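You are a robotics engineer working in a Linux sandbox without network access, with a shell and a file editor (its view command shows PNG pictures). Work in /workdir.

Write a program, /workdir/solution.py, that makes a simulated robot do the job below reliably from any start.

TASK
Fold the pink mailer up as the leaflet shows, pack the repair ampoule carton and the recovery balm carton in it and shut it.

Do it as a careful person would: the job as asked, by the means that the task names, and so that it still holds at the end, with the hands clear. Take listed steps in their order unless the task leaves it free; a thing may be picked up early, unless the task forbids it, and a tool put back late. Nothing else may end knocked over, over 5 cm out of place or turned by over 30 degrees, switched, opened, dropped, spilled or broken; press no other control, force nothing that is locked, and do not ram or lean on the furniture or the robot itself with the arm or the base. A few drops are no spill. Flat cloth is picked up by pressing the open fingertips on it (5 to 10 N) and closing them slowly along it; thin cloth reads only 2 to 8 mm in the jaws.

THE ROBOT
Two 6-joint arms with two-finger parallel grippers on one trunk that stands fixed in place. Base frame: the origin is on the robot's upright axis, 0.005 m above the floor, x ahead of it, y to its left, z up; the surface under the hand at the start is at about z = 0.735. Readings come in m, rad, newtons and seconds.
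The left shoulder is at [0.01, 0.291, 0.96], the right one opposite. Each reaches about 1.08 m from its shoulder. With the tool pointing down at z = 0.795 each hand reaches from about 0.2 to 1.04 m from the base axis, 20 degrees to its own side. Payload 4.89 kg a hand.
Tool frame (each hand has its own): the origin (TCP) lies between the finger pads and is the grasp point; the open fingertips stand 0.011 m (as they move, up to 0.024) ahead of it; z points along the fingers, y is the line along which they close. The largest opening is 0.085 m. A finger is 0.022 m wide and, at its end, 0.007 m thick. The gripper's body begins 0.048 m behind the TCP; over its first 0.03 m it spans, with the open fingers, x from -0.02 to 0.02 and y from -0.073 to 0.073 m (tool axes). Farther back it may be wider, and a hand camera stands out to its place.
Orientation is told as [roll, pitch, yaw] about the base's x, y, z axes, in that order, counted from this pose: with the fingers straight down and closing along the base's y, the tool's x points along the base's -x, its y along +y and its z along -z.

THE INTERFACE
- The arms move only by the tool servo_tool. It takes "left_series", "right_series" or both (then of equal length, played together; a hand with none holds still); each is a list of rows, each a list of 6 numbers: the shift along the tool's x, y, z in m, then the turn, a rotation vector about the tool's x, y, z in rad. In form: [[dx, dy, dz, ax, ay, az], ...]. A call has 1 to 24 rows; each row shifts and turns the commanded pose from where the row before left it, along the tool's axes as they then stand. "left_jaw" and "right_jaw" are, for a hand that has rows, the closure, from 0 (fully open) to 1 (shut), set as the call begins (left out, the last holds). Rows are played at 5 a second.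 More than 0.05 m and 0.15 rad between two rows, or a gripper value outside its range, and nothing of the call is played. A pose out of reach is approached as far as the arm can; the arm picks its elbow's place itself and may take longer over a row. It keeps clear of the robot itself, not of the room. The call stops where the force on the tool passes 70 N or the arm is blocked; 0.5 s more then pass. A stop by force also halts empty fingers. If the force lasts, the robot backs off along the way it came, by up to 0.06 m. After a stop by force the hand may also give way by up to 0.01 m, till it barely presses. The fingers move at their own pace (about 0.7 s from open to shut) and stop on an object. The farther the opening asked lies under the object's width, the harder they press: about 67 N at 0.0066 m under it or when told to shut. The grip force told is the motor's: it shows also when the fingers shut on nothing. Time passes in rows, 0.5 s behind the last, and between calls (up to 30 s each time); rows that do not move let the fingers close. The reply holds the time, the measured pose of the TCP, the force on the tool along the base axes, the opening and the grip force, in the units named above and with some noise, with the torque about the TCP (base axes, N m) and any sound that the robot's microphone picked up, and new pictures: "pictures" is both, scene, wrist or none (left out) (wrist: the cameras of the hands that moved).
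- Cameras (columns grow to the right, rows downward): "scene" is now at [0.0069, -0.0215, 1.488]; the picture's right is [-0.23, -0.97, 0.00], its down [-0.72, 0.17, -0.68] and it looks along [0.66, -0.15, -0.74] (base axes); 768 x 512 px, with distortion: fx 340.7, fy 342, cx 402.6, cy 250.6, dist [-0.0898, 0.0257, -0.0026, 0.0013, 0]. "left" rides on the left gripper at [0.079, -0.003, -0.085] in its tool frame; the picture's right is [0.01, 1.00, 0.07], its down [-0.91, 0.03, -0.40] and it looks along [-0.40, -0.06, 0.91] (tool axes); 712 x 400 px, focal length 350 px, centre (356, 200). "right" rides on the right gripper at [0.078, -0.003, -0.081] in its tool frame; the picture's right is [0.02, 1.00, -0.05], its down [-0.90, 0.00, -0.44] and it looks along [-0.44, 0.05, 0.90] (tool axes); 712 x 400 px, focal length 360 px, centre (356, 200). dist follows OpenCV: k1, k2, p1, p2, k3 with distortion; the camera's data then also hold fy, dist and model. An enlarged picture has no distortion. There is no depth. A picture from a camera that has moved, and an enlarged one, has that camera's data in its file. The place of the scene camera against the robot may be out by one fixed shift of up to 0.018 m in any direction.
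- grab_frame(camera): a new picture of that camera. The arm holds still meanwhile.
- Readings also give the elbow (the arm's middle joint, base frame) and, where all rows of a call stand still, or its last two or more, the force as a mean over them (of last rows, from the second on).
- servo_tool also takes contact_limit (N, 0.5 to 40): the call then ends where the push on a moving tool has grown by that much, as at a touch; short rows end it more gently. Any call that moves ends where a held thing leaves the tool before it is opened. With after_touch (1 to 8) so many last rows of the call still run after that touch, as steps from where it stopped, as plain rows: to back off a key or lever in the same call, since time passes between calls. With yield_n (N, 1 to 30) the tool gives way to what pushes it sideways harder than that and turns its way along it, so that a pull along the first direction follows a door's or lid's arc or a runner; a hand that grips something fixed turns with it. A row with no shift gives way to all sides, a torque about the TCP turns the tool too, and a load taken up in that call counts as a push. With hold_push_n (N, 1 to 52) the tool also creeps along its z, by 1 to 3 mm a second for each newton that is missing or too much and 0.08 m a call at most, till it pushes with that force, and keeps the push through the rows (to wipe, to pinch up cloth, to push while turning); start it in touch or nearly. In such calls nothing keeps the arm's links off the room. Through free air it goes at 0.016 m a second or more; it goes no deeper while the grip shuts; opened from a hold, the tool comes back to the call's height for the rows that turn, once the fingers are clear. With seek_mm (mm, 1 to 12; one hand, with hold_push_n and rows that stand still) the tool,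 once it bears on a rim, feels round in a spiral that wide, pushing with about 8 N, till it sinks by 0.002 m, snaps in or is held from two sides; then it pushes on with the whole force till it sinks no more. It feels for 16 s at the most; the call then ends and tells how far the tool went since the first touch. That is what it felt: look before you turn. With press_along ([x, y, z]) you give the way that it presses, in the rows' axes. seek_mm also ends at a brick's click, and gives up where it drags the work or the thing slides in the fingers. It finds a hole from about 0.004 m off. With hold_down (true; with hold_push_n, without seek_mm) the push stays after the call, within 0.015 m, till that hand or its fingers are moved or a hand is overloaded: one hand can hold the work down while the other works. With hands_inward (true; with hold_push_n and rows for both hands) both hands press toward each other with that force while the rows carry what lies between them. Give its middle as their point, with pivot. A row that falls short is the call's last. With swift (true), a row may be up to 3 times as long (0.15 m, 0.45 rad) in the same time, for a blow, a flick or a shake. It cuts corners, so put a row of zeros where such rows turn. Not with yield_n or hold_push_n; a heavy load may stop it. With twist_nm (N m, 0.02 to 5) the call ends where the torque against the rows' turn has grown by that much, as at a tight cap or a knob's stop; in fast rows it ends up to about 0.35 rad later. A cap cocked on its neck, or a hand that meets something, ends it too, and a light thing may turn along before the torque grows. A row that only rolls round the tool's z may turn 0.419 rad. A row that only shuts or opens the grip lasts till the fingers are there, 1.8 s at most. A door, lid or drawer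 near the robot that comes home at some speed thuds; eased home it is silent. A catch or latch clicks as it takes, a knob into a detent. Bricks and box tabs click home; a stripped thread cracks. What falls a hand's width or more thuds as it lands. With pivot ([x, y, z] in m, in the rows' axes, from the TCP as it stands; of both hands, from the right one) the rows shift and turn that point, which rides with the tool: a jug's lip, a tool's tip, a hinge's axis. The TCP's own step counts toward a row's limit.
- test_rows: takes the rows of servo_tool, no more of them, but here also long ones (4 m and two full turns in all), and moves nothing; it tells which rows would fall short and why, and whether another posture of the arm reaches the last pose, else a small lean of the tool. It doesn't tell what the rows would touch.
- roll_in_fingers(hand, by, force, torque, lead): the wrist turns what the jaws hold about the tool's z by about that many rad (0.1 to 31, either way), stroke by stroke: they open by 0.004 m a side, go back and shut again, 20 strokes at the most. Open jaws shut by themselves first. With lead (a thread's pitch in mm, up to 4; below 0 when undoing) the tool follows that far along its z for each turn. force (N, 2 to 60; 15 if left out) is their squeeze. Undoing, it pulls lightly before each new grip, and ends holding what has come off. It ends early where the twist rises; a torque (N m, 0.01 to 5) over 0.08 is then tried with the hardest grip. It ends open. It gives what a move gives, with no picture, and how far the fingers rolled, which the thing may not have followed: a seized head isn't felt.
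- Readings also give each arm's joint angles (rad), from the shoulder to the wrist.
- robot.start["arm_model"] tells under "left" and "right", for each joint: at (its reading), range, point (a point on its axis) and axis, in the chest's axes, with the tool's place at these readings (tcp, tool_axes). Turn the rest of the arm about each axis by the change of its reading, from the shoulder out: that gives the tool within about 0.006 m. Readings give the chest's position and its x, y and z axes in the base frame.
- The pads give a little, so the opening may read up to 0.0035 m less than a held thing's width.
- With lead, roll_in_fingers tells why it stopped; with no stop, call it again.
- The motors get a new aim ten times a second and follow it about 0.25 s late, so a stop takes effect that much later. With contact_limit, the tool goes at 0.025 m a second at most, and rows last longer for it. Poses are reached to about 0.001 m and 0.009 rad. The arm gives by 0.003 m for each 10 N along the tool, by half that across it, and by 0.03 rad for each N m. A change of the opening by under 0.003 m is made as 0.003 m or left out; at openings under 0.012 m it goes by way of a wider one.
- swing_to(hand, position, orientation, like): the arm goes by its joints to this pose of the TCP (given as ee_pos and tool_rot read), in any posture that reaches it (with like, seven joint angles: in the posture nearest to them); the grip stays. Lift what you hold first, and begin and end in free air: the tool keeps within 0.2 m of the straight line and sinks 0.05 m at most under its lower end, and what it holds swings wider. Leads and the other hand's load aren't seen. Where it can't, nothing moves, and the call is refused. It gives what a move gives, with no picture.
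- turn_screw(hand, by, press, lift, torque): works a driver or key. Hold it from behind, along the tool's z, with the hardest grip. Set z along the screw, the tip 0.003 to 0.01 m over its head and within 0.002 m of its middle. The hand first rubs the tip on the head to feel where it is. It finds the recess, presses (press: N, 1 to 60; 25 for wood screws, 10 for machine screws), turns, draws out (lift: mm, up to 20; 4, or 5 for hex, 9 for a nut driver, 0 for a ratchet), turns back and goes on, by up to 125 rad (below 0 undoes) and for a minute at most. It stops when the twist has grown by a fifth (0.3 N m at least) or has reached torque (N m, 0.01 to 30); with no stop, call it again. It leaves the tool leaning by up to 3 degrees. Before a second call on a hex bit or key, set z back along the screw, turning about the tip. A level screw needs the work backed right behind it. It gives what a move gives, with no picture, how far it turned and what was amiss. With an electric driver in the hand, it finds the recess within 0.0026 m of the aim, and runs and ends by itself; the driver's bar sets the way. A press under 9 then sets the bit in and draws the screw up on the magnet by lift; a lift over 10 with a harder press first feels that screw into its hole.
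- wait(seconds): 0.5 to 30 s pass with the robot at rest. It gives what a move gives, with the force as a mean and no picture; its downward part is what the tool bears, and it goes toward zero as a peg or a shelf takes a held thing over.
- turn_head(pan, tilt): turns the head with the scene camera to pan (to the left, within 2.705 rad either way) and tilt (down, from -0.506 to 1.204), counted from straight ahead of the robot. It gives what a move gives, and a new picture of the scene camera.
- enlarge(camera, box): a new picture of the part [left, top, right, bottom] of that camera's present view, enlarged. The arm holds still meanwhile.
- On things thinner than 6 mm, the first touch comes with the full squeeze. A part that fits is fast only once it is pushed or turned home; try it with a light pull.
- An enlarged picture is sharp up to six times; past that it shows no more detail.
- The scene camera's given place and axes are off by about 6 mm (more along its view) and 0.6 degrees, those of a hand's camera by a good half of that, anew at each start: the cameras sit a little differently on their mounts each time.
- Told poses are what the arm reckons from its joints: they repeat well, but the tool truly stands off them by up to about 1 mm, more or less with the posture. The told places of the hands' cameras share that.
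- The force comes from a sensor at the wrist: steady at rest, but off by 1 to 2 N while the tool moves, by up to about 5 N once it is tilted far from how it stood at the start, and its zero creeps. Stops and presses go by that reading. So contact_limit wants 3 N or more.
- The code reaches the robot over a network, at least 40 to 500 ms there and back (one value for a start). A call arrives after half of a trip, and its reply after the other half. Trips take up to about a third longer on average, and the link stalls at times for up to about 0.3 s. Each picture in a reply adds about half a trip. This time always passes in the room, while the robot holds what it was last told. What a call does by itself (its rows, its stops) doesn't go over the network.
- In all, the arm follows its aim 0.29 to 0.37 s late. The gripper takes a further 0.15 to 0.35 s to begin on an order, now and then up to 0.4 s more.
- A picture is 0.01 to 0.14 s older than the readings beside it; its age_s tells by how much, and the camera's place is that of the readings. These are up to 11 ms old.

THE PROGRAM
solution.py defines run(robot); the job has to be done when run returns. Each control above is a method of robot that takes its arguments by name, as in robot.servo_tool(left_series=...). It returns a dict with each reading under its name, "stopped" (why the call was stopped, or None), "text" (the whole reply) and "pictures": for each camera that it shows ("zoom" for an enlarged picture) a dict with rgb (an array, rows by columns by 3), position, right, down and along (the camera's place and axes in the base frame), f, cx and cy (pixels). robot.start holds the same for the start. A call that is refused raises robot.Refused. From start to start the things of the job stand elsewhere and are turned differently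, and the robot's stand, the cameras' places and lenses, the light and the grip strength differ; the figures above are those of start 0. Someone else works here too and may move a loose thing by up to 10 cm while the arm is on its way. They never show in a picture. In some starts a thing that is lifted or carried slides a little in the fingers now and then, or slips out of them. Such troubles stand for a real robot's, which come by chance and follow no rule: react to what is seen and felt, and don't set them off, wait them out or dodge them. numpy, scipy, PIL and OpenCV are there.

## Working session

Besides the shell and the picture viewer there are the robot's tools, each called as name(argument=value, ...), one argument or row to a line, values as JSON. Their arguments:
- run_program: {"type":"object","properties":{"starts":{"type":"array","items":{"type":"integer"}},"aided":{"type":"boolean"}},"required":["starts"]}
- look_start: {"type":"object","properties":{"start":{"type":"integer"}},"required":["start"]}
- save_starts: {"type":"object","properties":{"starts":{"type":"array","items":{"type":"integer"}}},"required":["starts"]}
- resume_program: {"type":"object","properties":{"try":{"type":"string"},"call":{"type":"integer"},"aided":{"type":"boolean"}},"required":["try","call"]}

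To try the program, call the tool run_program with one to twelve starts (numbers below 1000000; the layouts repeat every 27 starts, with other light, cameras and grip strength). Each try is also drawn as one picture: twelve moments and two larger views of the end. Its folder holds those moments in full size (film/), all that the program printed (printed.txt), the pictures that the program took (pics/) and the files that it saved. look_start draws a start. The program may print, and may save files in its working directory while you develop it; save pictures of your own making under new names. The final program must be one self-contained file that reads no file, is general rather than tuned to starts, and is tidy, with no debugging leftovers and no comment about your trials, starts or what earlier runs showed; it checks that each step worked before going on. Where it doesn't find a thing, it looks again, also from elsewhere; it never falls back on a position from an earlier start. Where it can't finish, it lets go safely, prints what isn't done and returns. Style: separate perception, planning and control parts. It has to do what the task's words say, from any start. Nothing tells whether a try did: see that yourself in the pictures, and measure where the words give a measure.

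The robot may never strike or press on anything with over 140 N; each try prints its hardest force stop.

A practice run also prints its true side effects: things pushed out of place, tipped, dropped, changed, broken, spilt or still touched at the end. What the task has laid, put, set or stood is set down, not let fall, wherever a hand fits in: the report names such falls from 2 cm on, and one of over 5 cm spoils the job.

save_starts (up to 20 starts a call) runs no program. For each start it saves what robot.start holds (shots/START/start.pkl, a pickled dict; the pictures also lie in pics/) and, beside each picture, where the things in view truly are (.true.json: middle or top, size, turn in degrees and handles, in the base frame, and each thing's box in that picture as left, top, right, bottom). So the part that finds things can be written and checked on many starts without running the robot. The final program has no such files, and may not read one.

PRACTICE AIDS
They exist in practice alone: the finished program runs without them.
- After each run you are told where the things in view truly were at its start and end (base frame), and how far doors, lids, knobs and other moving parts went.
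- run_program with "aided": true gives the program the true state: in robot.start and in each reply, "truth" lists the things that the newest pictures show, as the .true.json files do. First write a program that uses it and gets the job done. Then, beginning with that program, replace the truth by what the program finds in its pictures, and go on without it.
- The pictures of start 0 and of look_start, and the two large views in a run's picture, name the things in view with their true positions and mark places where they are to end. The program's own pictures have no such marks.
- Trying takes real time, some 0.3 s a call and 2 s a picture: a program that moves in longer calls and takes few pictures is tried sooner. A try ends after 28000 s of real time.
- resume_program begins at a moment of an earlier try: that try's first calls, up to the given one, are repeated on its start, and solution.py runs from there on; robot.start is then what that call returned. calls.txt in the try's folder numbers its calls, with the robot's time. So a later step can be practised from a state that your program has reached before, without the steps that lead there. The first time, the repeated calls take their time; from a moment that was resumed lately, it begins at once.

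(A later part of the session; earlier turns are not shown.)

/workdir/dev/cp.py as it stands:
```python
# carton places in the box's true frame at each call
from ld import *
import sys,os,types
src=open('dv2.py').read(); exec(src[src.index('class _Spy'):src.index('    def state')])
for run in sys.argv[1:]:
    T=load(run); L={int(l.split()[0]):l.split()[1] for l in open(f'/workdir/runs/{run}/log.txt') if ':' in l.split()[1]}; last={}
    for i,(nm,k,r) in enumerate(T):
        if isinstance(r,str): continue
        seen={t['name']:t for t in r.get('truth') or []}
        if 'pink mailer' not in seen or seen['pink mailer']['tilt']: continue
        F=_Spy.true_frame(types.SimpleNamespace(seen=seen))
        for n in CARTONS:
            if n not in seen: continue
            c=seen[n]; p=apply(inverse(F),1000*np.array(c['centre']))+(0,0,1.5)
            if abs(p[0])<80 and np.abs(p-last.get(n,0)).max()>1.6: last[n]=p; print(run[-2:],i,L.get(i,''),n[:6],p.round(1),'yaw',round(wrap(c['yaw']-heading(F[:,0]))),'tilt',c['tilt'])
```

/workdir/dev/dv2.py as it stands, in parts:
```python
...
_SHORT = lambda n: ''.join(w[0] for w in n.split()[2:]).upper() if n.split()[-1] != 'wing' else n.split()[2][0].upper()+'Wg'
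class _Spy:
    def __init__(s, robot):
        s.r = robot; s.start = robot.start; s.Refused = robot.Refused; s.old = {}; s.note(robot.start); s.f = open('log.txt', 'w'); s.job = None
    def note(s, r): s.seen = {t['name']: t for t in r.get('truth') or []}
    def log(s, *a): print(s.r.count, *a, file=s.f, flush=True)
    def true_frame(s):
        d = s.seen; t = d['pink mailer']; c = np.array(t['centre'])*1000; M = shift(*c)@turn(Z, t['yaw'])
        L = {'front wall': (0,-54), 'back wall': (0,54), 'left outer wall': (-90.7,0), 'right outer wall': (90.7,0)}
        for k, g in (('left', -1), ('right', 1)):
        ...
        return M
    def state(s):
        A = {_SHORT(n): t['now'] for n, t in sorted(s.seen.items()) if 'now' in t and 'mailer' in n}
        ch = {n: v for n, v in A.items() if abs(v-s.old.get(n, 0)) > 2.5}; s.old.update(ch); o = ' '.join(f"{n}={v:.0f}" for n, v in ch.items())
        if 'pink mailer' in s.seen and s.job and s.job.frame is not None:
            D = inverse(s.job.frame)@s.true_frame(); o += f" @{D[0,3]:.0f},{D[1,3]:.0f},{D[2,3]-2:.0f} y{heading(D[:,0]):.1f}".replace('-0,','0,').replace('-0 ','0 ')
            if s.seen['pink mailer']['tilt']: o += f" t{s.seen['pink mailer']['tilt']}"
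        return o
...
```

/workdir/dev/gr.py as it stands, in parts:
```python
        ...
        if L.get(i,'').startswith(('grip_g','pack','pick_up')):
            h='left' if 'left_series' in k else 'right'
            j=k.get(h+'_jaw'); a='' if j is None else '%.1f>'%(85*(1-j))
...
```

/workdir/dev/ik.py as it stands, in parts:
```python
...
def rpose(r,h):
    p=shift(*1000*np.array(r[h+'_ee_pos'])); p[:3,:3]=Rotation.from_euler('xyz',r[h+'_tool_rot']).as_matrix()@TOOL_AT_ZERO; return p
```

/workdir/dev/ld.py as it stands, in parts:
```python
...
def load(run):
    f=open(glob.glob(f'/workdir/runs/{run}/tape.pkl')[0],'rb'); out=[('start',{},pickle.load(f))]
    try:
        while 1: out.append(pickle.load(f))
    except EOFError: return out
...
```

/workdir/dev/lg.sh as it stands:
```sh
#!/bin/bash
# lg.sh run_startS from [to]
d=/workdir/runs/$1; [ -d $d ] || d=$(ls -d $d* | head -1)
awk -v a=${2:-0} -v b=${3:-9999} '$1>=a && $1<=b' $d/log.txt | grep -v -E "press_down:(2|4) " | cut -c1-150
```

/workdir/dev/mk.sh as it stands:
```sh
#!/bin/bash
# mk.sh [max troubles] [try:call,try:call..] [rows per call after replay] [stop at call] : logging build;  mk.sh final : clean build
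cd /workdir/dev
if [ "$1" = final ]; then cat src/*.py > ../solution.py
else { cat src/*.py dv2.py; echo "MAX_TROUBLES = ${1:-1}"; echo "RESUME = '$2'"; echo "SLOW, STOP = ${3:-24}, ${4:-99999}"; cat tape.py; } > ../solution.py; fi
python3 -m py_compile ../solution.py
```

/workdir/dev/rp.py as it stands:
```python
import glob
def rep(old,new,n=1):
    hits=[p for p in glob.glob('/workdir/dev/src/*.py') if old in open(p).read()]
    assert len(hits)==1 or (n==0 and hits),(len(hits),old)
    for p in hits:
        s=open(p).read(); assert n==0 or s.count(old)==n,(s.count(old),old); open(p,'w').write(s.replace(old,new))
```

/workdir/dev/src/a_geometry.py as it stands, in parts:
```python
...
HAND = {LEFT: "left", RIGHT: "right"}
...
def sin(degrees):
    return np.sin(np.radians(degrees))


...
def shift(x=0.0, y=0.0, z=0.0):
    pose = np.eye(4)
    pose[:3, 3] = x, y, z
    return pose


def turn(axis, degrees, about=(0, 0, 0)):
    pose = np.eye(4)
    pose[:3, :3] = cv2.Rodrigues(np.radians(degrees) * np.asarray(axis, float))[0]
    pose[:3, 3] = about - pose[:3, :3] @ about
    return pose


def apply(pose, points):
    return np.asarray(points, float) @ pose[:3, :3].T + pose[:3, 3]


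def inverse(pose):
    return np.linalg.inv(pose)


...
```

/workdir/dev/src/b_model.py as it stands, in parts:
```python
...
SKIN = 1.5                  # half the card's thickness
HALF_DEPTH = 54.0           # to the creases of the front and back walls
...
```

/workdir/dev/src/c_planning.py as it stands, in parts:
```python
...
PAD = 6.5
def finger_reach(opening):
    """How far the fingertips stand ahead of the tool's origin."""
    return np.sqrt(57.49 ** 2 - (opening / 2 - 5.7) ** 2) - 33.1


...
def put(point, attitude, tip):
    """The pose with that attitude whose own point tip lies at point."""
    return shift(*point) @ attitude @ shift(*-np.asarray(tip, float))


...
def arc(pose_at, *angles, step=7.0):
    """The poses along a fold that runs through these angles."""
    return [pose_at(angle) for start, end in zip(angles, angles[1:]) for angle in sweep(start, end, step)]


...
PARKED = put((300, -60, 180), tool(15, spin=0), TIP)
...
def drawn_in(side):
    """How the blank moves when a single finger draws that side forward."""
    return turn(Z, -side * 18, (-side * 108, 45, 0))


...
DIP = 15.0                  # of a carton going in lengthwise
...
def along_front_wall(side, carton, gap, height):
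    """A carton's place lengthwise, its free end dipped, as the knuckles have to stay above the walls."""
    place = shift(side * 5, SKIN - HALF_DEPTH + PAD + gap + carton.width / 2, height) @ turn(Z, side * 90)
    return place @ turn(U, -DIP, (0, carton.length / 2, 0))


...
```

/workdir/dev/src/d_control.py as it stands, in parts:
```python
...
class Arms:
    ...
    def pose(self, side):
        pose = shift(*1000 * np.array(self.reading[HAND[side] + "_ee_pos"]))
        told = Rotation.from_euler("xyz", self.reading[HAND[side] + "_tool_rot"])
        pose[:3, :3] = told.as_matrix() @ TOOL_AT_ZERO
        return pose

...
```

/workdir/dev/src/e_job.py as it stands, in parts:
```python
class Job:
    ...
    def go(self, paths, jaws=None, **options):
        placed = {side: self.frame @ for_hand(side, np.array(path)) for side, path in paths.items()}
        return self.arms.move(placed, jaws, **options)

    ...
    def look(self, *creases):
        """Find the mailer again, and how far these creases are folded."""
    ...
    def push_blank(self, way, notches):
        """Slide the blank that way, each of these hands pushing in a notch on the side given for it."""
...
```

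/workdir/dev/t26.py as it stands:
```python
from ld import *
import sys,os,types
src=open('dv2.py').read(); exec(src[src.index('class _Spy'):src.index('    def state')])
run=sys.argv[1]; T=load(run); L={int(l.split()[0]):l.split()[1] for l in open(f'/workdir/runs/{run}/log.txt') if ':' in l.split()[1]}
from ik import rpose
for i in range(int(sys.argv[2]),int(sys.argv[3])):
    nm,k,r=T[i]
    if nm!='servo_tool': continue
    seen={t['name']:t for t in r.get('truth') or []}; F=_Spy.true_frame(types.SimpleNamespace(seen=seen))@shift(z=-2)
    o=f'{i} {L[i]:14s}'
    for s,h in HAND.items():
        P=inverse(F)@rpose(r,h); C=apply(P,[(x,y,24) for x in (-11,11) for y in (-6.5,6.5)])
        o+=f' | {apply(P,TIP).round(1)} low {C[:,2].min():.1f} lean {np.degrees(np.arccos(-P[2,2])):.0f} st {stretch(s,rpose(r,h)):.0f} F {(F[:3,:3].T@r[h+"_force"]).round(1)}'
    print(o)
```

```bash
cd /workdir/dev; cat > r.py <<'E'
from rp import rep
rep('''self.pose(side) if HAND[side] + " hand out of reach" in text else track[0]''','''self.pose(side) if "hand out of reach" in text else track[0]''')
rep('''                self.push_blank(drawn_in(-near), {near: -near})
''','''                self.go({-near: STOOD_BACK})
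                self.push_blank(drawn_in(-near), {near: -near})
''')
rep('''OVERVIEW = put(''','''STOOD_BACK = shift(50, -120) @ PARKED
OVERVIEW = put(''')
rep('''        self.look(*(() if self.locked else ("front", "back")))
''','''        self.look(*(wall for wall in ("front", "back") if wall in self.folds and not self.locked))
''')
rep('''            self.frame = self.frame @ shift(y=-3)
''','''            self.frame, self.folds["back"] = self.frame @ shift(y=-3), 65
''')
rep('''            self.folds["back"] = 65
''','')
rep('''            self.folds["front"] = 50
''','')
rep('''            self.go({lifter: [*arc(under_front_wall, start''','''            self.folds["front"] = 50
            self.go({lifter: [*arc(under_front_wall, start''')
rep('DIP = 15.0','DIP = 18.0')
E
python3 r.py && ./mk.sh 2 && awk 'length>120' src/*.py
```

```text
(no output)
```

run_program(
  starts=[20,55,59,57],
  aided=true,
)

```text
start 20: the program ran to its end; ended at 710 s after 314 calls; force stops 0; side effects: none; picture: runs/078_start20/film.png
truly, at the start (base frame, m): pink mailer middle [0.763, -0.287, 0.736], turned -125.0 degrees; repair ampoule carton middle [0.841, 0.096, 0.744], turned -71.0 degrees; pink mailer inside top [0.767, -0.289, 0.738], turned -125.0 degrees; recovery balm carton middle [0.735, -0.548, 0.745], turned -113.0 degrees; pink mailer right inner wall middle [0.653, -0.444, 0.736], turned to 0.0 degrees (shut 90.0, open 0.0); pink mailer right front ear middle [0.631, -0.33, 0.736], turned to -0.0 degrees (shut 90.0, open 0.0); pink mailer right wall top middle [0.673, -0.416, 0.736], turned to 0.0 degrees (shut 90.0, open 0.0); pink mailer right outer wall middle [0.693, -0.387, 0.736], turned to -0.0 degrees (shut 90.0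, open 0.0); pink mailer left front ear middle [0.758, -0.147, 0.736], turned to -0.0 degrees (shut 90.0, open 0.0); pink mailer front wall middle [0.693, -0.238, 0.736], turned to 0.0 degrees (shut 90.0, open 0.0); pink mailer right back ear middle [0.768, -0.426, 0.736], turned to 0.0 degrees (shut 90.0, open 0.0)
truly, at the end (base frame, m): pink mailer middle [0.732, -0.178, 0.736], turned -84.0 degrees; pink mailer right wall top middle [0.741, -0.265, 0.799], turned to 89.2 degrees (shut 90.0, open 0.0); pink mailer left wall top middle [0.722, -0.091, 0.799], turned to 92.0 degrees (shut 90.0, open 0.0); pink mailer right outer wall middle [0.742, -0.268, 0.768], turned to 89.6 degrees (shut 90.0, open 0.0); pink mailer left front ear middle [0.692, -0.094, 0.767], turned to 89.5 degrees (shut 90.0, open 0.0); pink mailer left outer wall middle [0.722, -0.087, 0.768], turned to 89.6 degrees (shut 90.0, open 0.0); pink mailer right inner wall middle [0.741, -0.261, 0.768], turned to 90.2 degrees (shut 90.0, open 0.0); pink mailer right lid wing middle [0.741, -0.254, 0.775], turned to 95.9 degrees (shut 90.0, open 0.0); pink mailer left inner wall middle [0.723, -0.094, 0.768], turned to 87.4 degrees (shut 90.0, open 0.0); pink mailer left lid wing middle [0.725, -0.102, 0.775], turned to 98.7 degrees (shut 90.0, open 0.0); blue plug middle [0.813, -0.73, 0.741], turned 73.0 degrees; yellow plug middle [0.841, -0.719, 0.741], turned 74.0 degrees; red plug middle [0.869, -0.708, 0.741], turned -89.0 degrees; green plug middle [0.897, -0.697, 0.741], turned -97.0 degrees; pink mailer lid middle [0.732, -0.178, 0.798], turned to 90.4 degrees (shut 90.0, open 0.0); blue plug middle [0.809, -0.755, 0.741], turned 72.0 degrees
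truly, parts that move: pink mailer right inner wall turns from 90 (shut) to 0 (open) degrees: 0 at the start, 0 to 98.9 on the way, 90.2 at the end; pink mailer right front ear turns from 90 (shut) to 0 (open) degrees: -0 at the start, -0 to 140.6 on the way, 89.5 at the end; pink mailer right wall top turns from 90 (shut) to 0 (open) degrees: 0 at the start, 0 to 99.6 on the way, 89.2 at the end; pink mailer right outer wall turns from 90 (shut) to 0 (open) degrees: -0 at the start, -0.3 to 91.8 on the way, 89.6 at the end; pink mailer left front ear turns from 90 (shut) to 0 (open) degrees: -0 at the start, -0 to 142.5 on the way, 89.5 at the end; pink mailer front wall turns from 90 (shut) to 0 (open) degrees: 0 at the start, -3.3 to 90.3 on the way, 89.3 at the end; pink mailer right back ear turns from 90 (shut) to 0 (open) degrees: 0 at the start, 0 to 137.6 on the way, 89.5 at the end; pink mailer left outer wall turns from 90 (shut) to 0 (open) degrees: -0 at the start, -0 to 92.4 on the way, 89.6 at the end
19 seek_carton left hand out of reach: row 4 (row 4: joint 3 at its end; short by 0.02 m and 0.07 rad)
The mailer is folded, packed and shut.

start 55: the program ran to its end; ended at 727 s after 319 calls; force stops 0; side effects: none; picture: runs/078_start55/film.png
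truly, at the start (base frame, m): pink mailer middle [0.778, 0.111, 0.744], turned -73.0 degrees; repair ampoule carton middle [0.782, 0.454, 0.752], turned -56.0 degrees; pink mailer inside top [0.782, 0.112, 0.745], turned -73.0 degrees; recovery balm carton middle [0.91, -0.185, 0.752], turned -84.0 degrees; pink mailer right front ear middle [0.729, -0.02, 0.744], turned to -0.0 degrees (shut 90.0, open 0.0); pink mailer right inner wall middle [0.833, -0.073, 0.744], turned to 0.0 degrees (shut 90.0, open 0.0); pink mailer right wall top middle [0.823, -0.04, 0.744], turned to 0.0 degrees (shut 90.0, open 0.0); pink mailer right outer wall middle [0.813, -0.007, 0.744], turned to -0.0 degrees (shut 90.0, open 0.0); pink mailer left front ear middle [0.666, 0.193, 0.744], turned to -0.0 degrees (shut 90.0, open 0.0); pink mailer left inner wall middle [0.724, 0.294, 0.744], turned to 0.0 degrees (shut 90.0, open 0.0); pink mailer front wall middle [0.697, 0.086, 0.744], turned to 0.0 degrees (shut 90.0, open 0.0); pink mailer left wall top middle [0.734, 0.262, 0.744], turned to 0.0 degrees (shut 90.0, open 0.0); pink mailer left outer wall middle [0.744, 0.228, 0.744], turned to -0.0 degrees (shut 90.0, open 0.0); pink mailer right back ear middle [0.891, 0.028, 0.744], turned to 0.0 degrees (shut 90.0, open 0.0)
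truly, at the end (base frame, m): pink mailer middle [0.727, 0.068, 0.744], turned -77.0 degrees; pink mailer right wall top middle [0.747, -0.018, 0.807], turned to 89.0 degrees (shut 90.0, open 0.0); pink mailer left wall top middle [0.707, 0.153, 0.806], turned to 93.7 degrees (shut 90.0, open 0.0); pink mailer right front ear middle [0.717, -0.024, 0.774], turned to 89.5 degrees (shut 90.0, open 0.0); pink mailer right outer wall middle [0.748, -0.021, 0.775], turned to 89.6 degrees (shut 90.0, open 0.0); pink mailer left front ear middle [0.677, 0.146, 0.774], turned to 89.5 degrees (shut 90.0, open 0.0); pink mailer left outer wall middle [0.706, 0.157, 0.775], turned to 89.6 degrees (shut 90.0, open 0.0); pink mailer right inner wall middle [0.746, -0.014, 0.776], turned to 90.4 degrees (shut 90.0, open 0.0); pink mailer right lid wing middle [0.746, -0.007, 0.781], turned to 95.5 degrees (shut 90.0, open 0.0); pink mailer left inner wall middle [0.708, 0.15, 0.775], turned to 85.7 degrees (shut 90.0, open 0.0); pink mailer left lid wing middle [0.711, 0.143, 0.781], turned to 96.5 degrees (shut 90.0, open 0.0); pink mailer lid middle [0.727, 0.068, 0.804], turned to 91.5 degrees (shut 90.0, open 0.0); pink mailer front wall middle [0.674, 0.056, 0.775], turned to 89.3 degrees (shut 90.0, open 0.0); pink mailer tuck flap middle [0.677, 0.056, 0.774], turned to 88.1 degrees (shut 90.0, open 0.0); blue plug middle [1.024, -0.312, 0.749], turned 100.0 degrees; blue plug middle [1.03, -0.337, 0.749], turned 98.0 degrees
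truly, parts that move: pink mailer right front ear turns from 90 (shut) to 0 (open) degrees: -0 at the start, -0 to 143.8 on the way, 89.5 at the end; pink mailer right inner wall turns from 90 (shut) to 0 (open) degrees: 0 at the start, 0 to 109.8 on the way, 90.4 at the end; pink mailer right wall top turns from 90 (shut) to 0 (open) degrees: 0 at the start, 0 to 99.6 on the way, 89 at the end; pink mailer right outer wall turns from 90 (shut) to 0 (open) degrees: -0 at the start, -0 to 92.9 on the way, 89.6 at the end; pink mailer left front ear turns from 90 (shut) to 0 (open) degrees: -0 at the start, -0 to 144.8 on the way, 89.5 at the end; pink mailer left inner wall turns from 90 (shut) to 0 (open) degrees: 0 at the start, 0 to 99.5 on the way, 85.7 at the end; pink mailer front wall turns from 90 (shut) to 0 (open) degrees: 0 at the start, -3.2 to 90.3 on the way, 89.3 at the end; pink mailer left wall top turns from 90 (shut) to 0 (open) degrees: 0 at the start, 0 to 99.6 on the way, 93.7 at the end
The mailer is folded, packed and shut.

start 59: the program ran to its end; ended at 645 s after 293 calls; force stops 0; side effects: none; picture: runs/078_start59/film.png
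truly, at the start (base frame, m): pink mailer middle [0.737, -0.131, 0.745], turned -77.0 degrees; repair ampoule carton middle [0.821, 0.168, 0.753], turned -122.0 degrees; pink mailer inside top [0.741, -0.13, 0.747], turned -77.0 degrees; recovery balm carton middle [0.684, -0.45, 0.753], turned -130.0 degrees; pink mailer left inner wall middle [0.696, 0.056, 0.745], turned to 0.0 degrees (shut 90.0, open 0.0); pink mailer left wall top middle [0.703, 0.023, 0.745], turned to 0.0 degrees (shut 90.0, open 0.0); pink mailer left outer wall middle [0.711, -0.011, 0.745], turned to -0.0 degrees (shut 90.0, open 0.0); pink mailer left front ear middle [0.631, -0.041, 0.745], turned to -0.0 degrees (shut 90.0, open 0.0); pink mailer left back ear middle [0.795, -0.004, 0.745], turned to 0.0 degrees (shut 90.0, open 0.0); pink mailer right front ear middle [0.68, -0.258, 0.745], turned to -0.0 degrees (shut 90.0, open 0.0); pink mailer front wall middle [0.654, -0.15, 0.745], turned to 0.0 degrees (shut 90.0, open 0.0); pink mailer left lid wing middle [0.881, 0.006, 0.745], turned to 0.0 degrees (shut 90.0, open 0.0); pink mailer right outer wall middle [0.764, -0.251, 0.745], turned to -0.0 degrees (shut 90.0, open 0.0); pink mailer right wall top middle [0.772, -0.285, 0.745], turned to 0.0 degrees (shut 90.0, open 0.0); pink mailer right inner wall middle [0.779, -0.318, 0.745], turned to 0.0 degrees (shut 90.0, open 0.0); pink mailer back wall middle [0.821, -0.112, 0.745], turned to -0.0 degrees (shut 90.0, open 0.0)
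truly, at the end (base frame, m): pink mailer middle [0.7, -0.104, 0.745], turned -87.0 degrees; repair ampoule carton middle [0.707, -0.071, 0.756], turned -87.0 degrees; pink mailer inside top [0.704, -0.104, 0.747], turned -87.0 degrees; pink mailer left wall top middle [0.697, -0.016, 0.808], turned to 92.1 degrees (shut 90.0, open 0.0); pink mailer right wall top middle [0.704, -0.192, 0.809], turned to 87.4 degrees (shut 90.0, open 0.0); pink mailer left front ear middle [0.666, -0.018, 0.776], turned to 89.5 degrees (shut 90.0, open 0.0); pink mailer left outer wall middle [0.696, -0.013, 0.777], turned to 89.6 degrees (shut 90.0, open 0.0); pink mailer right front ear middle [0.674, -0.193, 0.776], turned to 89.5 degrees (shut 90.0, open 0.0); pink mailer right outer wall middle [0.705, -0.195, 0.777], turned to 89.6 degrees (shut 90.0, open 0.0); pink mailer left inner wall middle [0.697, -0.02, 0.777], turned to 87.2 degrees (shut 90.0, open 0.0); pink mailer right inner wall middle [0.704, -0.188, 0.778], turned to 92.0 degrees (shut 90.0, open 0.0); pink mailer left lid wing middle [0.698, -0.027, 0.783], turned to 95.5 degrees (shut 90.0, open 0.0); pink mailer right lid wing middle [0.705, -0.182, 0.783], turned to 94.4 degrees (shut 90.0, open 0.0); pink mailer right back ear middle [0.734, -0.19, 0.775], turned to 89.5 degrees (shut 90.0, open 0.0); blue plug middle [0.776, -0.643, 0.75], turned 70.0 degrees; yellow plug middle [0.804, -0.633, 0.75], turned 71.0 degrees
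truly, parts that move: pink mailer left inner wall turns from 90 (shut) to 0 (open) degrees: 0 at the start, 0 to 110 on the way, 87.2 at the end; pink mailer left wall top turns from 90 (shut) to 0 (open) degrees: 0 at the start, 0 to 99.4 on the way, 92.1 at the end; pink mailer left outer wall turns from 90 (shut) to 0 (open) degrees: -0 at the start, -0 to 93.5 on the way, 89.6 at the end; pink mailer left front ear turns from 90 (shut) to 0 (open) degrees: -0 at the start, -0 to 144.6 on the way, 89.5 at the end; pink mailer left back ear turns from 90 (shut) to 0 (open) degrees: 0 at the start, 0 to 141.9 on the way, 89.5 at the end; pink mailer right front ear turns from 90 (shut) to 0 (open) degrees: -0 at the start, -0 to 140.8 on the way, 89.5 at the end; pink mailer front wall turns from 90 (shut) to 0 (open) degrees: 0 at the start, -3.3 to 90.3 on the way, 89.2 at the end; pink mailer left lid wing turns from 90 (shut) to 0 (open) degrees: 0 at the start, 0 to 169.6 on the way, 95.5 at the end
The mailer is folded, packed and shut.

start 57: the program ran to its end; ended at 649 s after 307 calls; force stops 0; side effects: none; picture: runs/078_start57/film.png
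truly, at the start (base frame, m): pink mailer middle [0.779, 0.139, 0.746], turned -48.0 degrees; repair ampoule carton middle [0.829, 0.451, 0.754], turned -64.0 degrees; pink mailer inside top [0.782, 0.141, 0.747], turned -48.0 degrees; recovery balm carton middle [0.928, -0.174, 0.754], turned -89.0 degrees; pink mailer left inner wall middle [0.651, 0.28, 0.746], turned to 0.0 degrees (shut 90.0, open 0.0); pink mailer left wall top middle [0.674, 0.255, 0.746], turned to 0.0 degrees (shut 90.0, open 0.0); pink mailer left back ear middle [0.767, 0.278, 0.746], turned to 0.0 degrees (shut 90.0, open 0.0); pink mailer left lid wing middle [0.836, 0.329, 0.746], turned to 0.0 degrees (shut 90.0, open 0.0); pink mailer left outer wall middle [0.697, 0.229, 0.746], turned to -0.0 degrees (shut 90.0, open 0.0); pink mailer front wall middle [0.716, 0.081, 0.746], turned to 0.0 degrees (shut 90.0, open 0.0); pink mailer left front ear middle [0.642, 0.164, 0.746], turned to -0.0 degrees (shut 90.0, open 0.0); pink mailer right front ear middle [0.792, 0.0, 0.746], turned to -0.0 degrees (shut 90.0, open 0.0)
truly, at the end (base frame, m): pink mailer middle [0.747, 0.077, 0.746], turned -82.0 degrees; pink mailer right wall top middle [0.759, -0.01, 0.809], turned to 86.3 degrees (shut 90.0, open 0.0); pink mailer left wall top middle [0.735, 0.164, 0.809], turned to 88.7 degrees (shut 90.0, open 0.0); pink mailer right outer wall middle [0.76, -0.013, 0.777], turned to 89.6 degrees (shut 90.0, open 0.0); pink mailer right front ear middle [0.729, -0.014, 0.776], turned to 89.5 degrees (shut 90.0, open 0.0); pink mailer left front ear middle [0.705, 0.159, 0.776], turned to 89.5 degrees (shut 90.0, open 0.0); pink mailer left outer wall middle [0.735, 0.167, 0.777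], turned to 89.6 degrees (shut 90.0, open 0.0); pink mailer right inner wall middle [0.759, -0.006, 0.778], turned to 93.1 degrees (shut 90.0, open 0.0); pink mailer right lid wing middle [0.759, 0.0, 0.783], turned to 95.8 degrees (shut 90.0, open 0.0); pink mailer left inner wall middle [0.736, 0.16, 0.778], turned to 90.7 degrees (shut 90.0, open 0.0); pink mailer left lid wing middle [0.738, 0.153, 0.783], turned to 97.4 degrees (shut 90.0, open 0.0); pink mailer lid middle [0.748, 0.077, 0.806], turned to 91.4 degrees (shut 90.0, open 0.0); blue plug middle [0.997, -0.364, 0.751], turned 94.0 degrees; pink mailer front wall middle [0.693, 0.069, 0.777], turned to 89.3 degrees (shut 90.0, open 0.0); pink mailer tuck flap middle [0.696, 0.07, 0.776], turned to 88.2 degrees (shut 90.0, open 0.0); yellow plug middle [1.02, -0.345, 0.751], turned 95.0 degrees
truly, parts that move: pink mailer left inner wall turns from 90 (shut) to 0 (open) degrees: 0 at the start, 0 to 109.2 on the way, 90.7 at the end; pink mailer left wall top turns from 90 (shut) to 0 (open) degrees: 0 at the start, 0 to 98.4 on the way, 88.7 at the end; pink mailer left back ear turns from 90 (shut) to 0 (open) degrees: 0 at the start, 0 to 141.2 on the way, 89.5 at the end; pink mailer left lid wing turns from 90 (shut) to 0 (open) degrees: 0 at the start, 0 to 172 on the way, 97.4 at the end; pink mailer left outer wall turns from 90 (shut) to 0 (open) degrees: -0 at the start, -0.1 to 93.3 on the way, 89.6 at the end; pink mailer front wall turns from 90 (shut) to 0 (open) degrees: 0 at the start, -3.2 to 90.5 on the way, 89.3 at the end; pink mailer left front ear turns from 90 (shut) to 0 (open) degrees: -0 at the start, -0 to 145.3 on the way, 89.5 at the end; pink mailer right front ear turns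 from 90 (shut) to 0 (open) degrees: -0 at the start, -0 to 144 on the way, 89.5 at the end
The mailer is folded, packed and shut.
```

```bash
cd /workdir/dev; cp -r src old/src_078; for r in ../runs/078*; do echo == $r; grep -E "TROUB|!|LID" $r/log.txt | grep -v -E "survey:|seat_tabs" | cut -c1-130; grep -c "push_blank:13" $r/log.txt; done; python3 cp.py 078_start55 078_start59 078_start57 078_start20 | awk '$3!="lay_in:11" && $3!="lay_in:13"'; ./lg.sh 078_start20 290 314
```

```text
== ../runs/078_start20
19 seek_carton:2 l-1,0,0 w85 r1,-1,0 w85  @0,1,1 y-0.3 !left hand out of reach: row 4 (row 4: joint 3 at its end; short by 0.02 m 
217 lay_in:14 l1,0,1 w43  @0,5,1 y-0.7 !STOP row 16 (left hand): the force on the tool changed by as muc
237 lay_in:14 r0,0,1 w38  @0,3,1 y0.6 !STOP row 16 (right hand): the force on the tool changed by as mu
258 fold_wing:8 l0,1,0 w11 LWg=168 @0,0,1 y0.3 !STOP row 6 (left hand): the held thing left the tool; the comman
297 LOOK LID 4 true None
307 press_lid:12 l0,1,1 w34 L=92 TF=88 @1,1,1 y-1.2 !STOP row 12 (left hand): the force on the tool changed by as muc
314 LOOK LID 90 true None
2
== ../runs/078_start55
233 lay_in:14 r0,0,1 w42  @1,-1,1 y-0.1 !STOP row 7 (right hand): the force on the tool changed by as muc
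235 lay_in:14 r0,0,2 w42  @1,-2,1 y-0.3 !STOP row 9 (right hand): the force on the tool changed by as muc
302 LOOK LID 2 true None
312 press_lid:12 l-1,-1,2 w34 L=92 TF=88 @3,-2,1 y-0.1 !STOP row 12 (left hand): the force on the tool changed by as muc
319 LOOK LID 90 true None
1
== ../runs/078_start57
211 lay_in:14 l-1,0,1 w42  @-1,5,0 y-0.5 !STOP row 16 (left hand): the force on the tool changed by as muc
231 lay_in:14 r-1,0,0 w41  @0,2,0 y0.6 !STOP row 16 (right hand): the force on the tool changed by as mu
290 LOOK LID 2 true None
300 press_lid:12 l-1,-1,3 w34 L=91 TF=88 @2,-5,0 y-1.7 !STOP row 11 (left hand): the force on the tool changed by as muc
307 LOOK LID 90 true None
2
== ../runs/078_start59
197 lay_in:14 l0,0,0 w45  @-2,5,0 y-0.8 !STOP row 16 (left hand): the force on the tool changed by as muc
217 lay_in:14 r1,0,1 w41  @-1,3,0 y0.9 !STOP row 16 (right hand): the force on the tool changed by as mu
276 LOOK LID 2 true None
286 press_lid:12 r1,0,2 w34 L=91 TF=88 @-1,-3,0 y0.9 !STOP row 11 (right hand): the force on the tool changed by as mu
293 LOOK LID 90 true None
1
55 206 lay_in:14 repair [  0.3 -14.8  27.5] yaw -91 tilt 18
55 207 lay_in:20 repair [ -3.2 -12.8  12.5] yaw -92 tilt 0
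55 214 ttle_cartons:3 repair [-1.7 28.4 12.5] yaw -90 tilt 0
55 233 lay_in:14 recove [ -0.6 -21.5  52.5] yaw 90 tilt 18
55 235 lay_in:14 recove [ -0.6 -24.7  52.5] yaw 90 tilt 18
55 237 lay_in:14 recove [ -1.3 -18.7  27.5] yaw 91 tilt 18
55 238 lay_in:20 recove [  3.2 -18.7  12.5] yaw 89 tilt 0
59 197 lay_in:14 repair [-31.2   8.   17.5] yaw 0 tilt 13
59 198 lay_in:20 repair [-32.4   7.1  12.5] yaw 1 tilt 0
59 217 lay_in:14 recove [33.1  2.3 17.5] yaw -1 tilt 13
59 218 lay_in:20 recove [34.1  2.3 12.5] yaw -1 tilt 0
59 289 park:6 repair [-32.6   8.7  12.5] yaw 0 tilt 0
57 211 lay_in:14 repair [-30.9  10.1  16.5] yaw 0 tilt 13
57 212 lay_in:20 repair [-31.9  10.3  12.5] yaw 0 tilt 0
57 231 lay_in:14 recove [33.   3.2 16.5] yaw 0 tilt 12
57 232 lay_in:20 recove [33.   3.2 12.5] yaw -1 tilt 0
57 297 lead_tuck_in:9 recove [34.6  2.7 12.5] yaw 0 tilt 0
20 217 lay_in:14 repair [-33.5   9.2  17.5] yaw 1 tilt 13
20 218 lay_in:20 repair [-33.5   9.2  12.5] yaw 1 tilt 0
20 237 lay_in:14 recove [33.4  5.8 17.5] yaw -1 tilt 13
20 238 lay_in:20 recove [33.4  5.8 13.5] yaw -2 tilt 0
20 254 pinch:1 recove [35.1  4.6 13.5] yaw -2 tilt 0
20 308 release_lid:1 recove [36.2  6.7 13.5] yaw 0 tilt 0
20 312 look_at_lid:2 repair [-31.8   8.7  12.5] yaw 0 tilt 0
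290 carry:2 l0,1,-1 w3  @5,17,1 y-0.1 
291 let_go:3 l0,0,-1 w30  @-1,0,1 y-0.2 
292 let_go:4 l0,1,-1 w30  @-1,0,1 y-0.2 
293 park:6 l0,1,-1 w30  @-1,0,1 y-0.2 
294 LOOK   @-1,0,1 y-0.3
295 look_at_lid:2 l-1,1,-1 w85  @0,0,1 y-0.2 
297 park:6 l0,1,-1 w85  @-1,0,1 y-0.3 
297 LOOK LID 4 true None
298 press_lid:5 l0,1,0 w50 r-1,0,-1 w0  @0,0,1 y-0.1 
299 press_lid:8 r-1,0,-1 w0  @0,-1,1 y-0.5 
300 lead_tuck_in:5 l0,0,4 w50 L=5 TF=108 @0,0,1 y-0.3 
301 lead_tuck_in:6 l1,1,2 w35 TF=112 @0,0,1 y-0.4 
302 lead_tuck_in:7 l-1,0,4 w35 BW=91 L=43 @0,0,1 y-0.7 
303 lead_tuck_in:8 l-1,0,4 w35 L=61 @0,2,1 y-1.5 
304 lead_tuck_in:9 l1,1,0 w34 L=64 TF=105 @1,0,1 y-1.3 
306 press_lid:11 l0,1,0 w34  @1,0,1 y-1.3 
307 press_lid:12 l0,1,1 w34 L=92 TF=88 @1,1,1 y-1.2 !STOP row 12 (left hand): the force on the tool changed by as muc
308 release_lid:1 l0,1,-2 w34  @1,-1,1 y-1.4 
309 release_lid:2 l0,1,-1 w34 r-2,1,-1 w0  @1,-1,1 y-1.4 
310 park:6 l1,0,-2 w34 r0,0,-1 w0  @1,-1,1 y-1.3 
311 LOOK lid:90 tuck:89  @0,0,1 y-0.3
312 look_at_lid:2 l-1,1,-1 w85  @0,0,1 y-0.3 
314 park:6 l1,1,-1 w85  @0,0,1 y-0.3 
314 LOOK LID 90 true None
```

View /workdir/runs/078_start20/film.png

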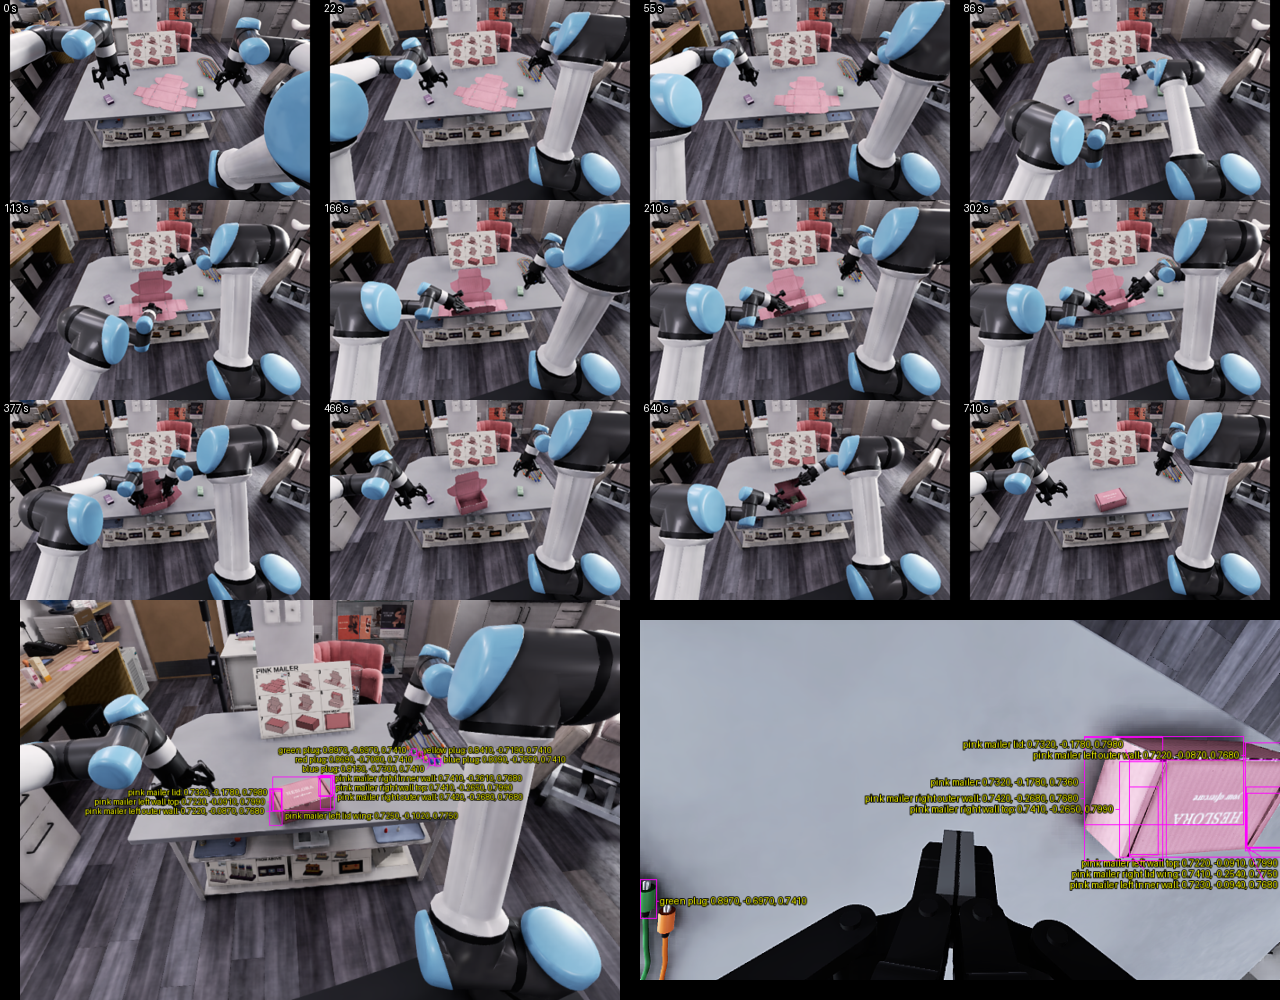

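```bash
cd /workdir/dev; cat > t29.py <<'E'
from ik import *
import sys,os,types
src=open('dv2.py').read(); exec(src[src.index('class _Spy'):src.index('    def state')])
for run,rng in (('078_start55',[205,206,207,232,233,234,235,236,237,238]),('077_start17',[207,208,234,235])):
  T=load(run)
  for i in rng:
    nm,k,r=T[i]; seen={t['name']:t for t in r.get('truth') or []}; F=_Spy.true_frame(types.SimpleNamespace(seen=seen))@shift(z=-1.5)
    h='left' if 'left_series' in k else 'right'; P=inverse(F)@rpose(r,h); w=1000*r[h+'_width']
    print(i,len(k[h+'_series']),'pads',apply(P,[(0,-w/2,finger_reach(w)),(0,w/2,finger_reach(w))]).round(1).tolist(),'z',P[:3,2],'F',(F[:3,:3].T@r[h+'_force']).round(1),'M',(1000*F[:3,:3].T@r[h+'_moment']).round(), (r['stopped'] or '')[30:200])
E
python3 t29.py
```

```text
205 9 pads [[-26.7, -38.4, 75.7], [-27.2, 10.4, 75.5]] z [ 0. -0. -1.] F [-0.4 -0.1 -0.1] M [ 15. -65.  10.] 
206 10 pads [[-26.9, -39.0, 31.4], [-26.7, 9.8, 31.3]] z [-0. -0. -1.] F [ 0.1 -0.2  0. ] M [27. 24. 20.] 
207 1 pads [[-27.2, -39.0, 32.6], [-26.6, 16.0, 32.4]] z [-0. -0. -1.] F [ 0.1 -0.3  0.2] M [29. -8. 40.] 
232 9 pads [[27.3, 2.7, 76.9], [27.3, -39.4, 76.9]] z [-0.  0. -1.] F [-0.4 -0.2 -0.1] M [ 24. -27.  20.] 
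233 10 pads [[27.5, -0.4, 58.1], [27.6, -42.5, 58.1]] z [-0. -0. -1.] F [-0.1 -0.4  1.1] M [78. 21. 20.]  the force on the tool changed by as much as was asked; the commanded pose now lies on the row's line, as far along as the tool got
234 16 pads [[27.8, 6.6, 78.1], [27.9, -35.5, 78.1]] z [ 0.  0. -1.] F [ 0.5 -0.6  0.2] M [98. 57. 20.] 
235 12 pads [[27.5, -3.3, 58.3], [27.8, -45.4, 58.3]] z [ 0.01 -0.   -1.  ] F [ 0.1 -0.3  1.6] M [-9. 44. 20.]  the force on the tool changed by as much as was asked; the commanded pose now lies on the row's line, as far along as the tool got
236 16 pads [[27.3, 1.3, 78.6], [27.5, -40.8, 78.6]] z [-0.  0. -1.] F [-0.4 -0.2  0.4] M [ 29. -49.  20.] 
237 10 pads [[27.2, 2.7, 33.4], [27.6, -39.4, 33.4]] z [-0.  0. -1.] F [ 0.4 -0.7 -0.4] M [100.  67.  10.] 
238 1 pads [[27.2, 9.1, 34.2], [27.9, -38.9, 34.2]] z [-0.  0. -1.] F [ 0.1 -0.5  0. ] M [70. 35. 10.] 
207 9 pads [[-26.8, -38.8, 73.8], [-27.0, 9.3, 74.0]] z [-0.  0. -1.] F [0.1 0.4 0.4] M [-67.  22. -10.] 
208 10 pads [[-26.8, -38.2, 29.1], [-25.9, 9.9, 29.3]] z [ 0.  0. -1.] F [-0.6  0.9  1. ] M [-66. -79.   0.] 
234 9 pads [[30.1, 4.9, 76.5], [29.9, -37.9, 76.5]] z [-0.  0. -1.] F [ 0.5  0.2 -1.4] M [-20.  55. -10.] 
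235 10 pads [[29.3, 3.9, 31.6], [29.9, -38.9, 31.6]] z [-0. -0. -1.] F [ 0.8 -0.1 -1.2] M [ 31. 116. -10.] 
```

```bash
cd /workdir/dev; cat > r.py <<'E'
from rp import rep
rep('''def along_front_wall(side, carton, gap, height):
    """A carton's place lengthwise, its free end dipped, as the knuckles have to stay above the walls."""
    place = shift(side * 5, SKIN - HALF_DEPTH + PAD + gap + carton.width / 2, height) @ turn(Z, side * 90)
    return place @ turn(U, -DIP, (0, carton.length / 2, 0))
''','''def along_front_wall(side, carton, gap, height):
    """A carton's place lengthwise. Its free end leads the way, as the knuckles have to stay above the walls."""
    free = carton.length - END_GRIP
    held = shift(side * 33, SKIN - HALF_DEPTH + gap + FINGER + carton.width / 2, height + free * sin(DIP))
    off_the_lid = turn(U, np.interp(height, (10, 20), (0, 4)))
    return held @ off_the_lid @ turn(Z, side * 95) @ turn(U, -DIP) @ shift(y=free - carton.length / 2)
''')
rep('''        return [[place(gap, 74), place(gap, 48), place(gap, 30), place(snug, 28), place(snug, 3)]
                for gap, snug in ((6, 1.5), (10, -1.5), (3, 4))]
''','''        return [[place(gap, 74), place(gap, 48), place(gap, 20), place(gap - 3, 10), place(gap - 3, 3)]
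                for gap in (4, 7, 1)]
''')
rep('''((0, 20 - carton.length / 2, 7), DIP)''','''((0, END_GRIP - carton.length / 2, 7), DIP)''')
rep('''DIP = 18.0                  # of a carton going in lengthwise
''','''END_GRIP, DIP = 20.0, 17.0  # how far from its end a carton is held to go in lengthwise, and how it slopes
''')
rep('''PAD = 6.5
''','''PAD, FINGER = 6.5, 13.5     # a finger's thickness at its tip and just behind
''')
E
python3 r.py && ./mk.sh 2 077_start17:197,078_start55:195 && awk 'length>120' src/*.py; ./lg.sh 078_start55 190 200
```

```text
191 seek_carton:2 l-1,-1,0 w85 r0,1,1 w85  @1,0,1 y-0.2 
194 park:6 r0,1,0 w85  @1,0,1 y-0.2 
195 look_closely:3 l0,0,0 w85  @1,0,1 y-0.2 
197 pick_up:3 l1,0,1 w74  @1,0,1 y-0.2 
199 pick_up:6 l0,0,1 w74  @1,0,1 y-0.2 
200 grip_gently:3 l0,0,1 w55  @1,0,1 y-0.2 
```

resume_program(
  try="078_start55",
  call=195,
  aided=true,
)

```text
start 55: the program ran to its end; ended at 738 s after 124 calls; force stops 0; side effects: none; picture: runs/079_start55/film.png
truly, at the start (base frame, m): pink mailer middle [0.778, 0.111, 0.744], turned -73.0 degrees; repair ampoule carton middle [0.782, 0.454, 0.752], turned -56.0 degrees; pink mailer inside top [0.782, 0.112, 0.745], turned -73.0 degrees; recovery balm carton middle [0.91, -0.185, 0.752], turned -84.0 degrees; pink mailer right front ear middle [0.729, -0.02, 0.744], turned to -0.0 degrees (shut 90.0, open 0.0); pink mailer right inner wall middle [0.833, -0.073, 0.744], turned to 0.0 degrees (shut 90.0, open 0.0); pink mailer right wall top middle [0.823, -0.04, 0.744], turned to 0.0 degrees (shut 90.0, open 0.0); pink mailer right outer wall middle [0.813, -0.007, 0.744], turned to -0.0 degrees (shut 90.0, open 0.0); pink mailer left front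 ear middle [0.666, 0.193, 0.744], turned to -0.0 degrees (shut 90.0, open 0.0); pink mailer left inner wall middle [0.724, 0.294, 0.744], turned to 0.0 degrees (shut 90.0, open 0.0); pink mailer front wall middle [0.697, 0.086, 0.744], turned to 0.0 degrees (shut 90.0, open 0.0); pink mailer left wall top middle [0.734, 0.262, 0.744], turned to 0.0 degrees (shut 90.0, open 0.0); pink mailer left outer wall middle [0.744, 0.228, 0.744], turned to -0.0 degrees (shut 90.0, open 0.0); pink mailer right back ear middle [0.891, 0.028, 0.744], turned to 0.0 degrees (shut 90.0, open 0.0)
truly, at the end (base frame, m): pink mailer middle [0.728, 0.068, 0.744], turned -77.0 degrees; pink mailer right wall top middle [0.747, -0.017, 0.807], turned to 89.0 degrees (shut 90.0, open 0.0); pink mailer left wall top middle [0.708, 0.154, 0.806], turned to 93.7 degrees (shut 90.0, open 0.0); pink mailer right outer wall middle [0.748, -0.021, 0.775], turned to 89.6 degrees (shut 90.0, open 0.0); pink mailer left front ear middle [0.679, 0.147, 0.774], turned to 89.5 degrees (shut 90.0, open 0.0); pink mailer left outer wall middle [0.708, 0.157, 0.775], turned to 89.6 degrees (shut 90.0, open 0.0); pink mailer right inner wall middle [0.746, -0.014, 0.776], turned to 90.4 degrees (shut 90.0, open 0.0); pink mailer right lid wing middle [0.746, -0.007, 0.781], turned to 95.8 degrees (shut 90.0, open 0.0); pink mailer left inner wall middle [0.709, 0.15, 0.775], turned to 85.7 degrees (shut 90.0, open 0.0); pink mailer left lid wing middle [0.712, 0.144, 0.781], turned to 94.7 degrees (shut 90.0, open 0.0); pink mailer lid middle [0.728, 0.068, 0.804], turned to 91.4 degrees (shut 90.0, open 0.0); pink mailer front wall middle [0.675, 0.056, 0.775], turned to 89.3 degrees (shut 90.0,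 open 0.0); pink mailer tuck flap middle [0.678, 0.057, 0.774], turned to 88.1 degrees (shut 90.0, open 0.0); blue plug middle [1.024, -0.312, 0.749], turned 100.0 degrees; blue plug middle [1.03, -0.337, 0.749], turned 98.0 degrees; yellow plug middle [1.045, -0.29, 0.749], turned 100.0 degrees
truly, parts that move: pink mailer right front ear turns from 90 (shut) to 0 (open) degrees: -0 at the start, -0 to 143.8 on the way, 89.5 at the end; pink mailer right inner wall turns from 90 (shut) to 0 (open) degrees: 0 at the start, 0 to 109.8 on the way, 90.4 at the end; pink mailer right wall top turns from 90 (shut) to 0 (open) degrees: 0 at the start, 0 to 99.6 on the way, 89 at the end; pink mailer right outer wall turns from 90 (shut) to 0 (open) degrees: -0 at the start, -0 to 92.9 on the way, 89.6 at the end; pink mailer left front ear turns from 90 (shut) to 0 (open) degrees: -0 at the start, -0 to 144.8 on the way, 89.5 at the end; pink mailer left inner wall turns from 90 (shut) to 0 (open) degrees: 0 at the start, 0 to 99.5 on the way, 85.7 at the end; pink mailer front wall turns from 90 (shut) to 0 (open) degrees: 0 at the start, -3.2 to 90.5 on the way, 89.3 at the end; pink mailer left wall top turns from 90 (shut) to 0 (open) degrees: 0 at the start, 0 to 99.6 on the way, 93.7 at the end
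The mailer is folded, packed and shut.
```

```bash
cd /workdir/dev; python3 cp.py 079_start55; grep -E "lay_in|TROUB" ../runs/079_start55/log.txt | cut -c1-120
```

```text
55 204 lay_in:11 repair [ -3.7 -23.5  98.5] yaw -95 tilt 18
55 205 lay_in:13 repair [ -3.1 -12.3  70.5] yaw -95 tilt 18
55 206 lay_in:14 repair [ -3.6 -14.6  25.5] yaw -95 tilt 17
55 207 lay_in:20 repair [ -6.4 -13.3  12.5] yaw -96 tilt 0
55 214 ttle_cartons:3 repair [-4.4 27.9 12.5] yaw -90 tilt 0
55 230 lay_in:11 recove [ 59.2 -39.7 105.5] yaw 93 tilt 14
55 231 lay_in:11 recove [  2.4 -27.7  98.5] yaw 94 tilt 18
55 232 lay_in:13 recove [  2.4 -15.3  71.5] yaw 94 tilt 18
55 233 lay_in:14 recove [  2.6 -14.4  44.5] yaw 94 tilt 17
55 234 lay_in:13 recove [  1.9 -13.2  72.5] yaw 94 tilt 17
55 235 lay_in:14 recove [  3.  -14.5  43.5] yaw 94 tilt 15
55 236 lay_in:13 recove [  3.  -18.6  72.5] yaw 94 tilt 15
55 237 lay_in:14 recove [  2.9 -20.5  27.5] yaw 95 tilt 15
55 238 lay_in:20 recove [  4.3 -20.9  24.5] yaw 96 tilt 15
55 239 lay_in:21 recove [  7.  -23.1  12.5] yaw 93 tilt 0
55 245 ttle_cartons:3 recove [  6.9 -19.   12.5] yaw 92 tilt 0
203 lay_in:11 l-1,0,0 w49  @1,-1,1 y-0.4 
204 lay_in:11 l0,0,0 w49  @1,-1,1 y-0.4 
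205 lay_in:13 l0,0,0 w49  @1,-1,1 y-0.4 
206 lay_in:14 l0,0,0 w49  @1,0,1 y-0.2 
207 lay_in:20 l0,0,0 w55  @0,-2,1 y-0.5 
208 lay_in:21 l0,0,0 w55  @0,-2,1 y-0.7 
230 lay_in:11 r1,1,0 w42  @1,-1,1 y0.3 
231 lay_in:11 r1,0,0 w42  @1,-1,1 y0.3 
232 lay_in:13 r0,0,0 w42  @1,-1,1 y0.3 
233 lay_in:14 r0,0,0 w42  @1,-1,1 y0.3 !STOP row 8 (right hand): the force on the tool changed by as muc
234 lay_in:13 r0,0,0 w42  @1,-1,1 y0.3 
235 lay_in:14 r1,0,0 w42  @1,-1,1 y-0.0 !STOP row 8 (right hand): the force on the tool changed by as muc
236 lay_in:13 r0,-1,0 w42  @1,-1,1 y-0.0 
237 lay_in:14 r1,0,0 w42  @1,-2,1 y-0.4 
238 lay_in:20 r1,0,0 w48  @1,-5,1 y-0.6 
239 lay_in:21 r0,0,-1 w48  @1,-5,1 y-0.9 
```

```bash
cd /workdir/dev; cat > r.py <<'E'
from rp import rep
rep('''    """A carton's place lengthwise. Its free end leads the way, as the knuckles have to stay above the walls."""
    free = carton.length - END_GRIP
    held = shift(side * 33, SKIN - HALF_DEPTH + gap + FINGER + carton.width / 2, height + free * sin(DIP))
    off_the_lid = turn(U, np.interp(height, (10, 20), (0, 4)))
    return held @ off_the_lid @ turn(Z, side * 95) @ turn(U, -DIP) @ shift(y=free - carton.length / 2)
''','''    """A carton's place lengthwise, its free end dipped, as the knuckles have to stay above the walls.

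    Until near the floor, the hand leans off the lid and the free end swings clear of the other carton.
    """
    free, high = carton.length - END_GRIP, height > 10
    held = shift(side * 33, SKIN - HALF_DEPTH + gap + FINGER + carton.width / 2, height + free * sin(DIP))
    attitude = turn(U, 4 * high) @ turn(Z, side * (92 + 7 * high)) @ turn(U, -DIP)
    return held @ attitude @ shift(y=free - carton.length / 2)
''')
rep('place(gap, 20), place(gap - 3, 10)','place(gap, 17), place(gap - 3, 10)')
E
python3 r.py && ./mk.sh 2 077_start17:197,078_start55:195 24 247 && awk 'length>120' src/*.py
```

```text
(no output)
```

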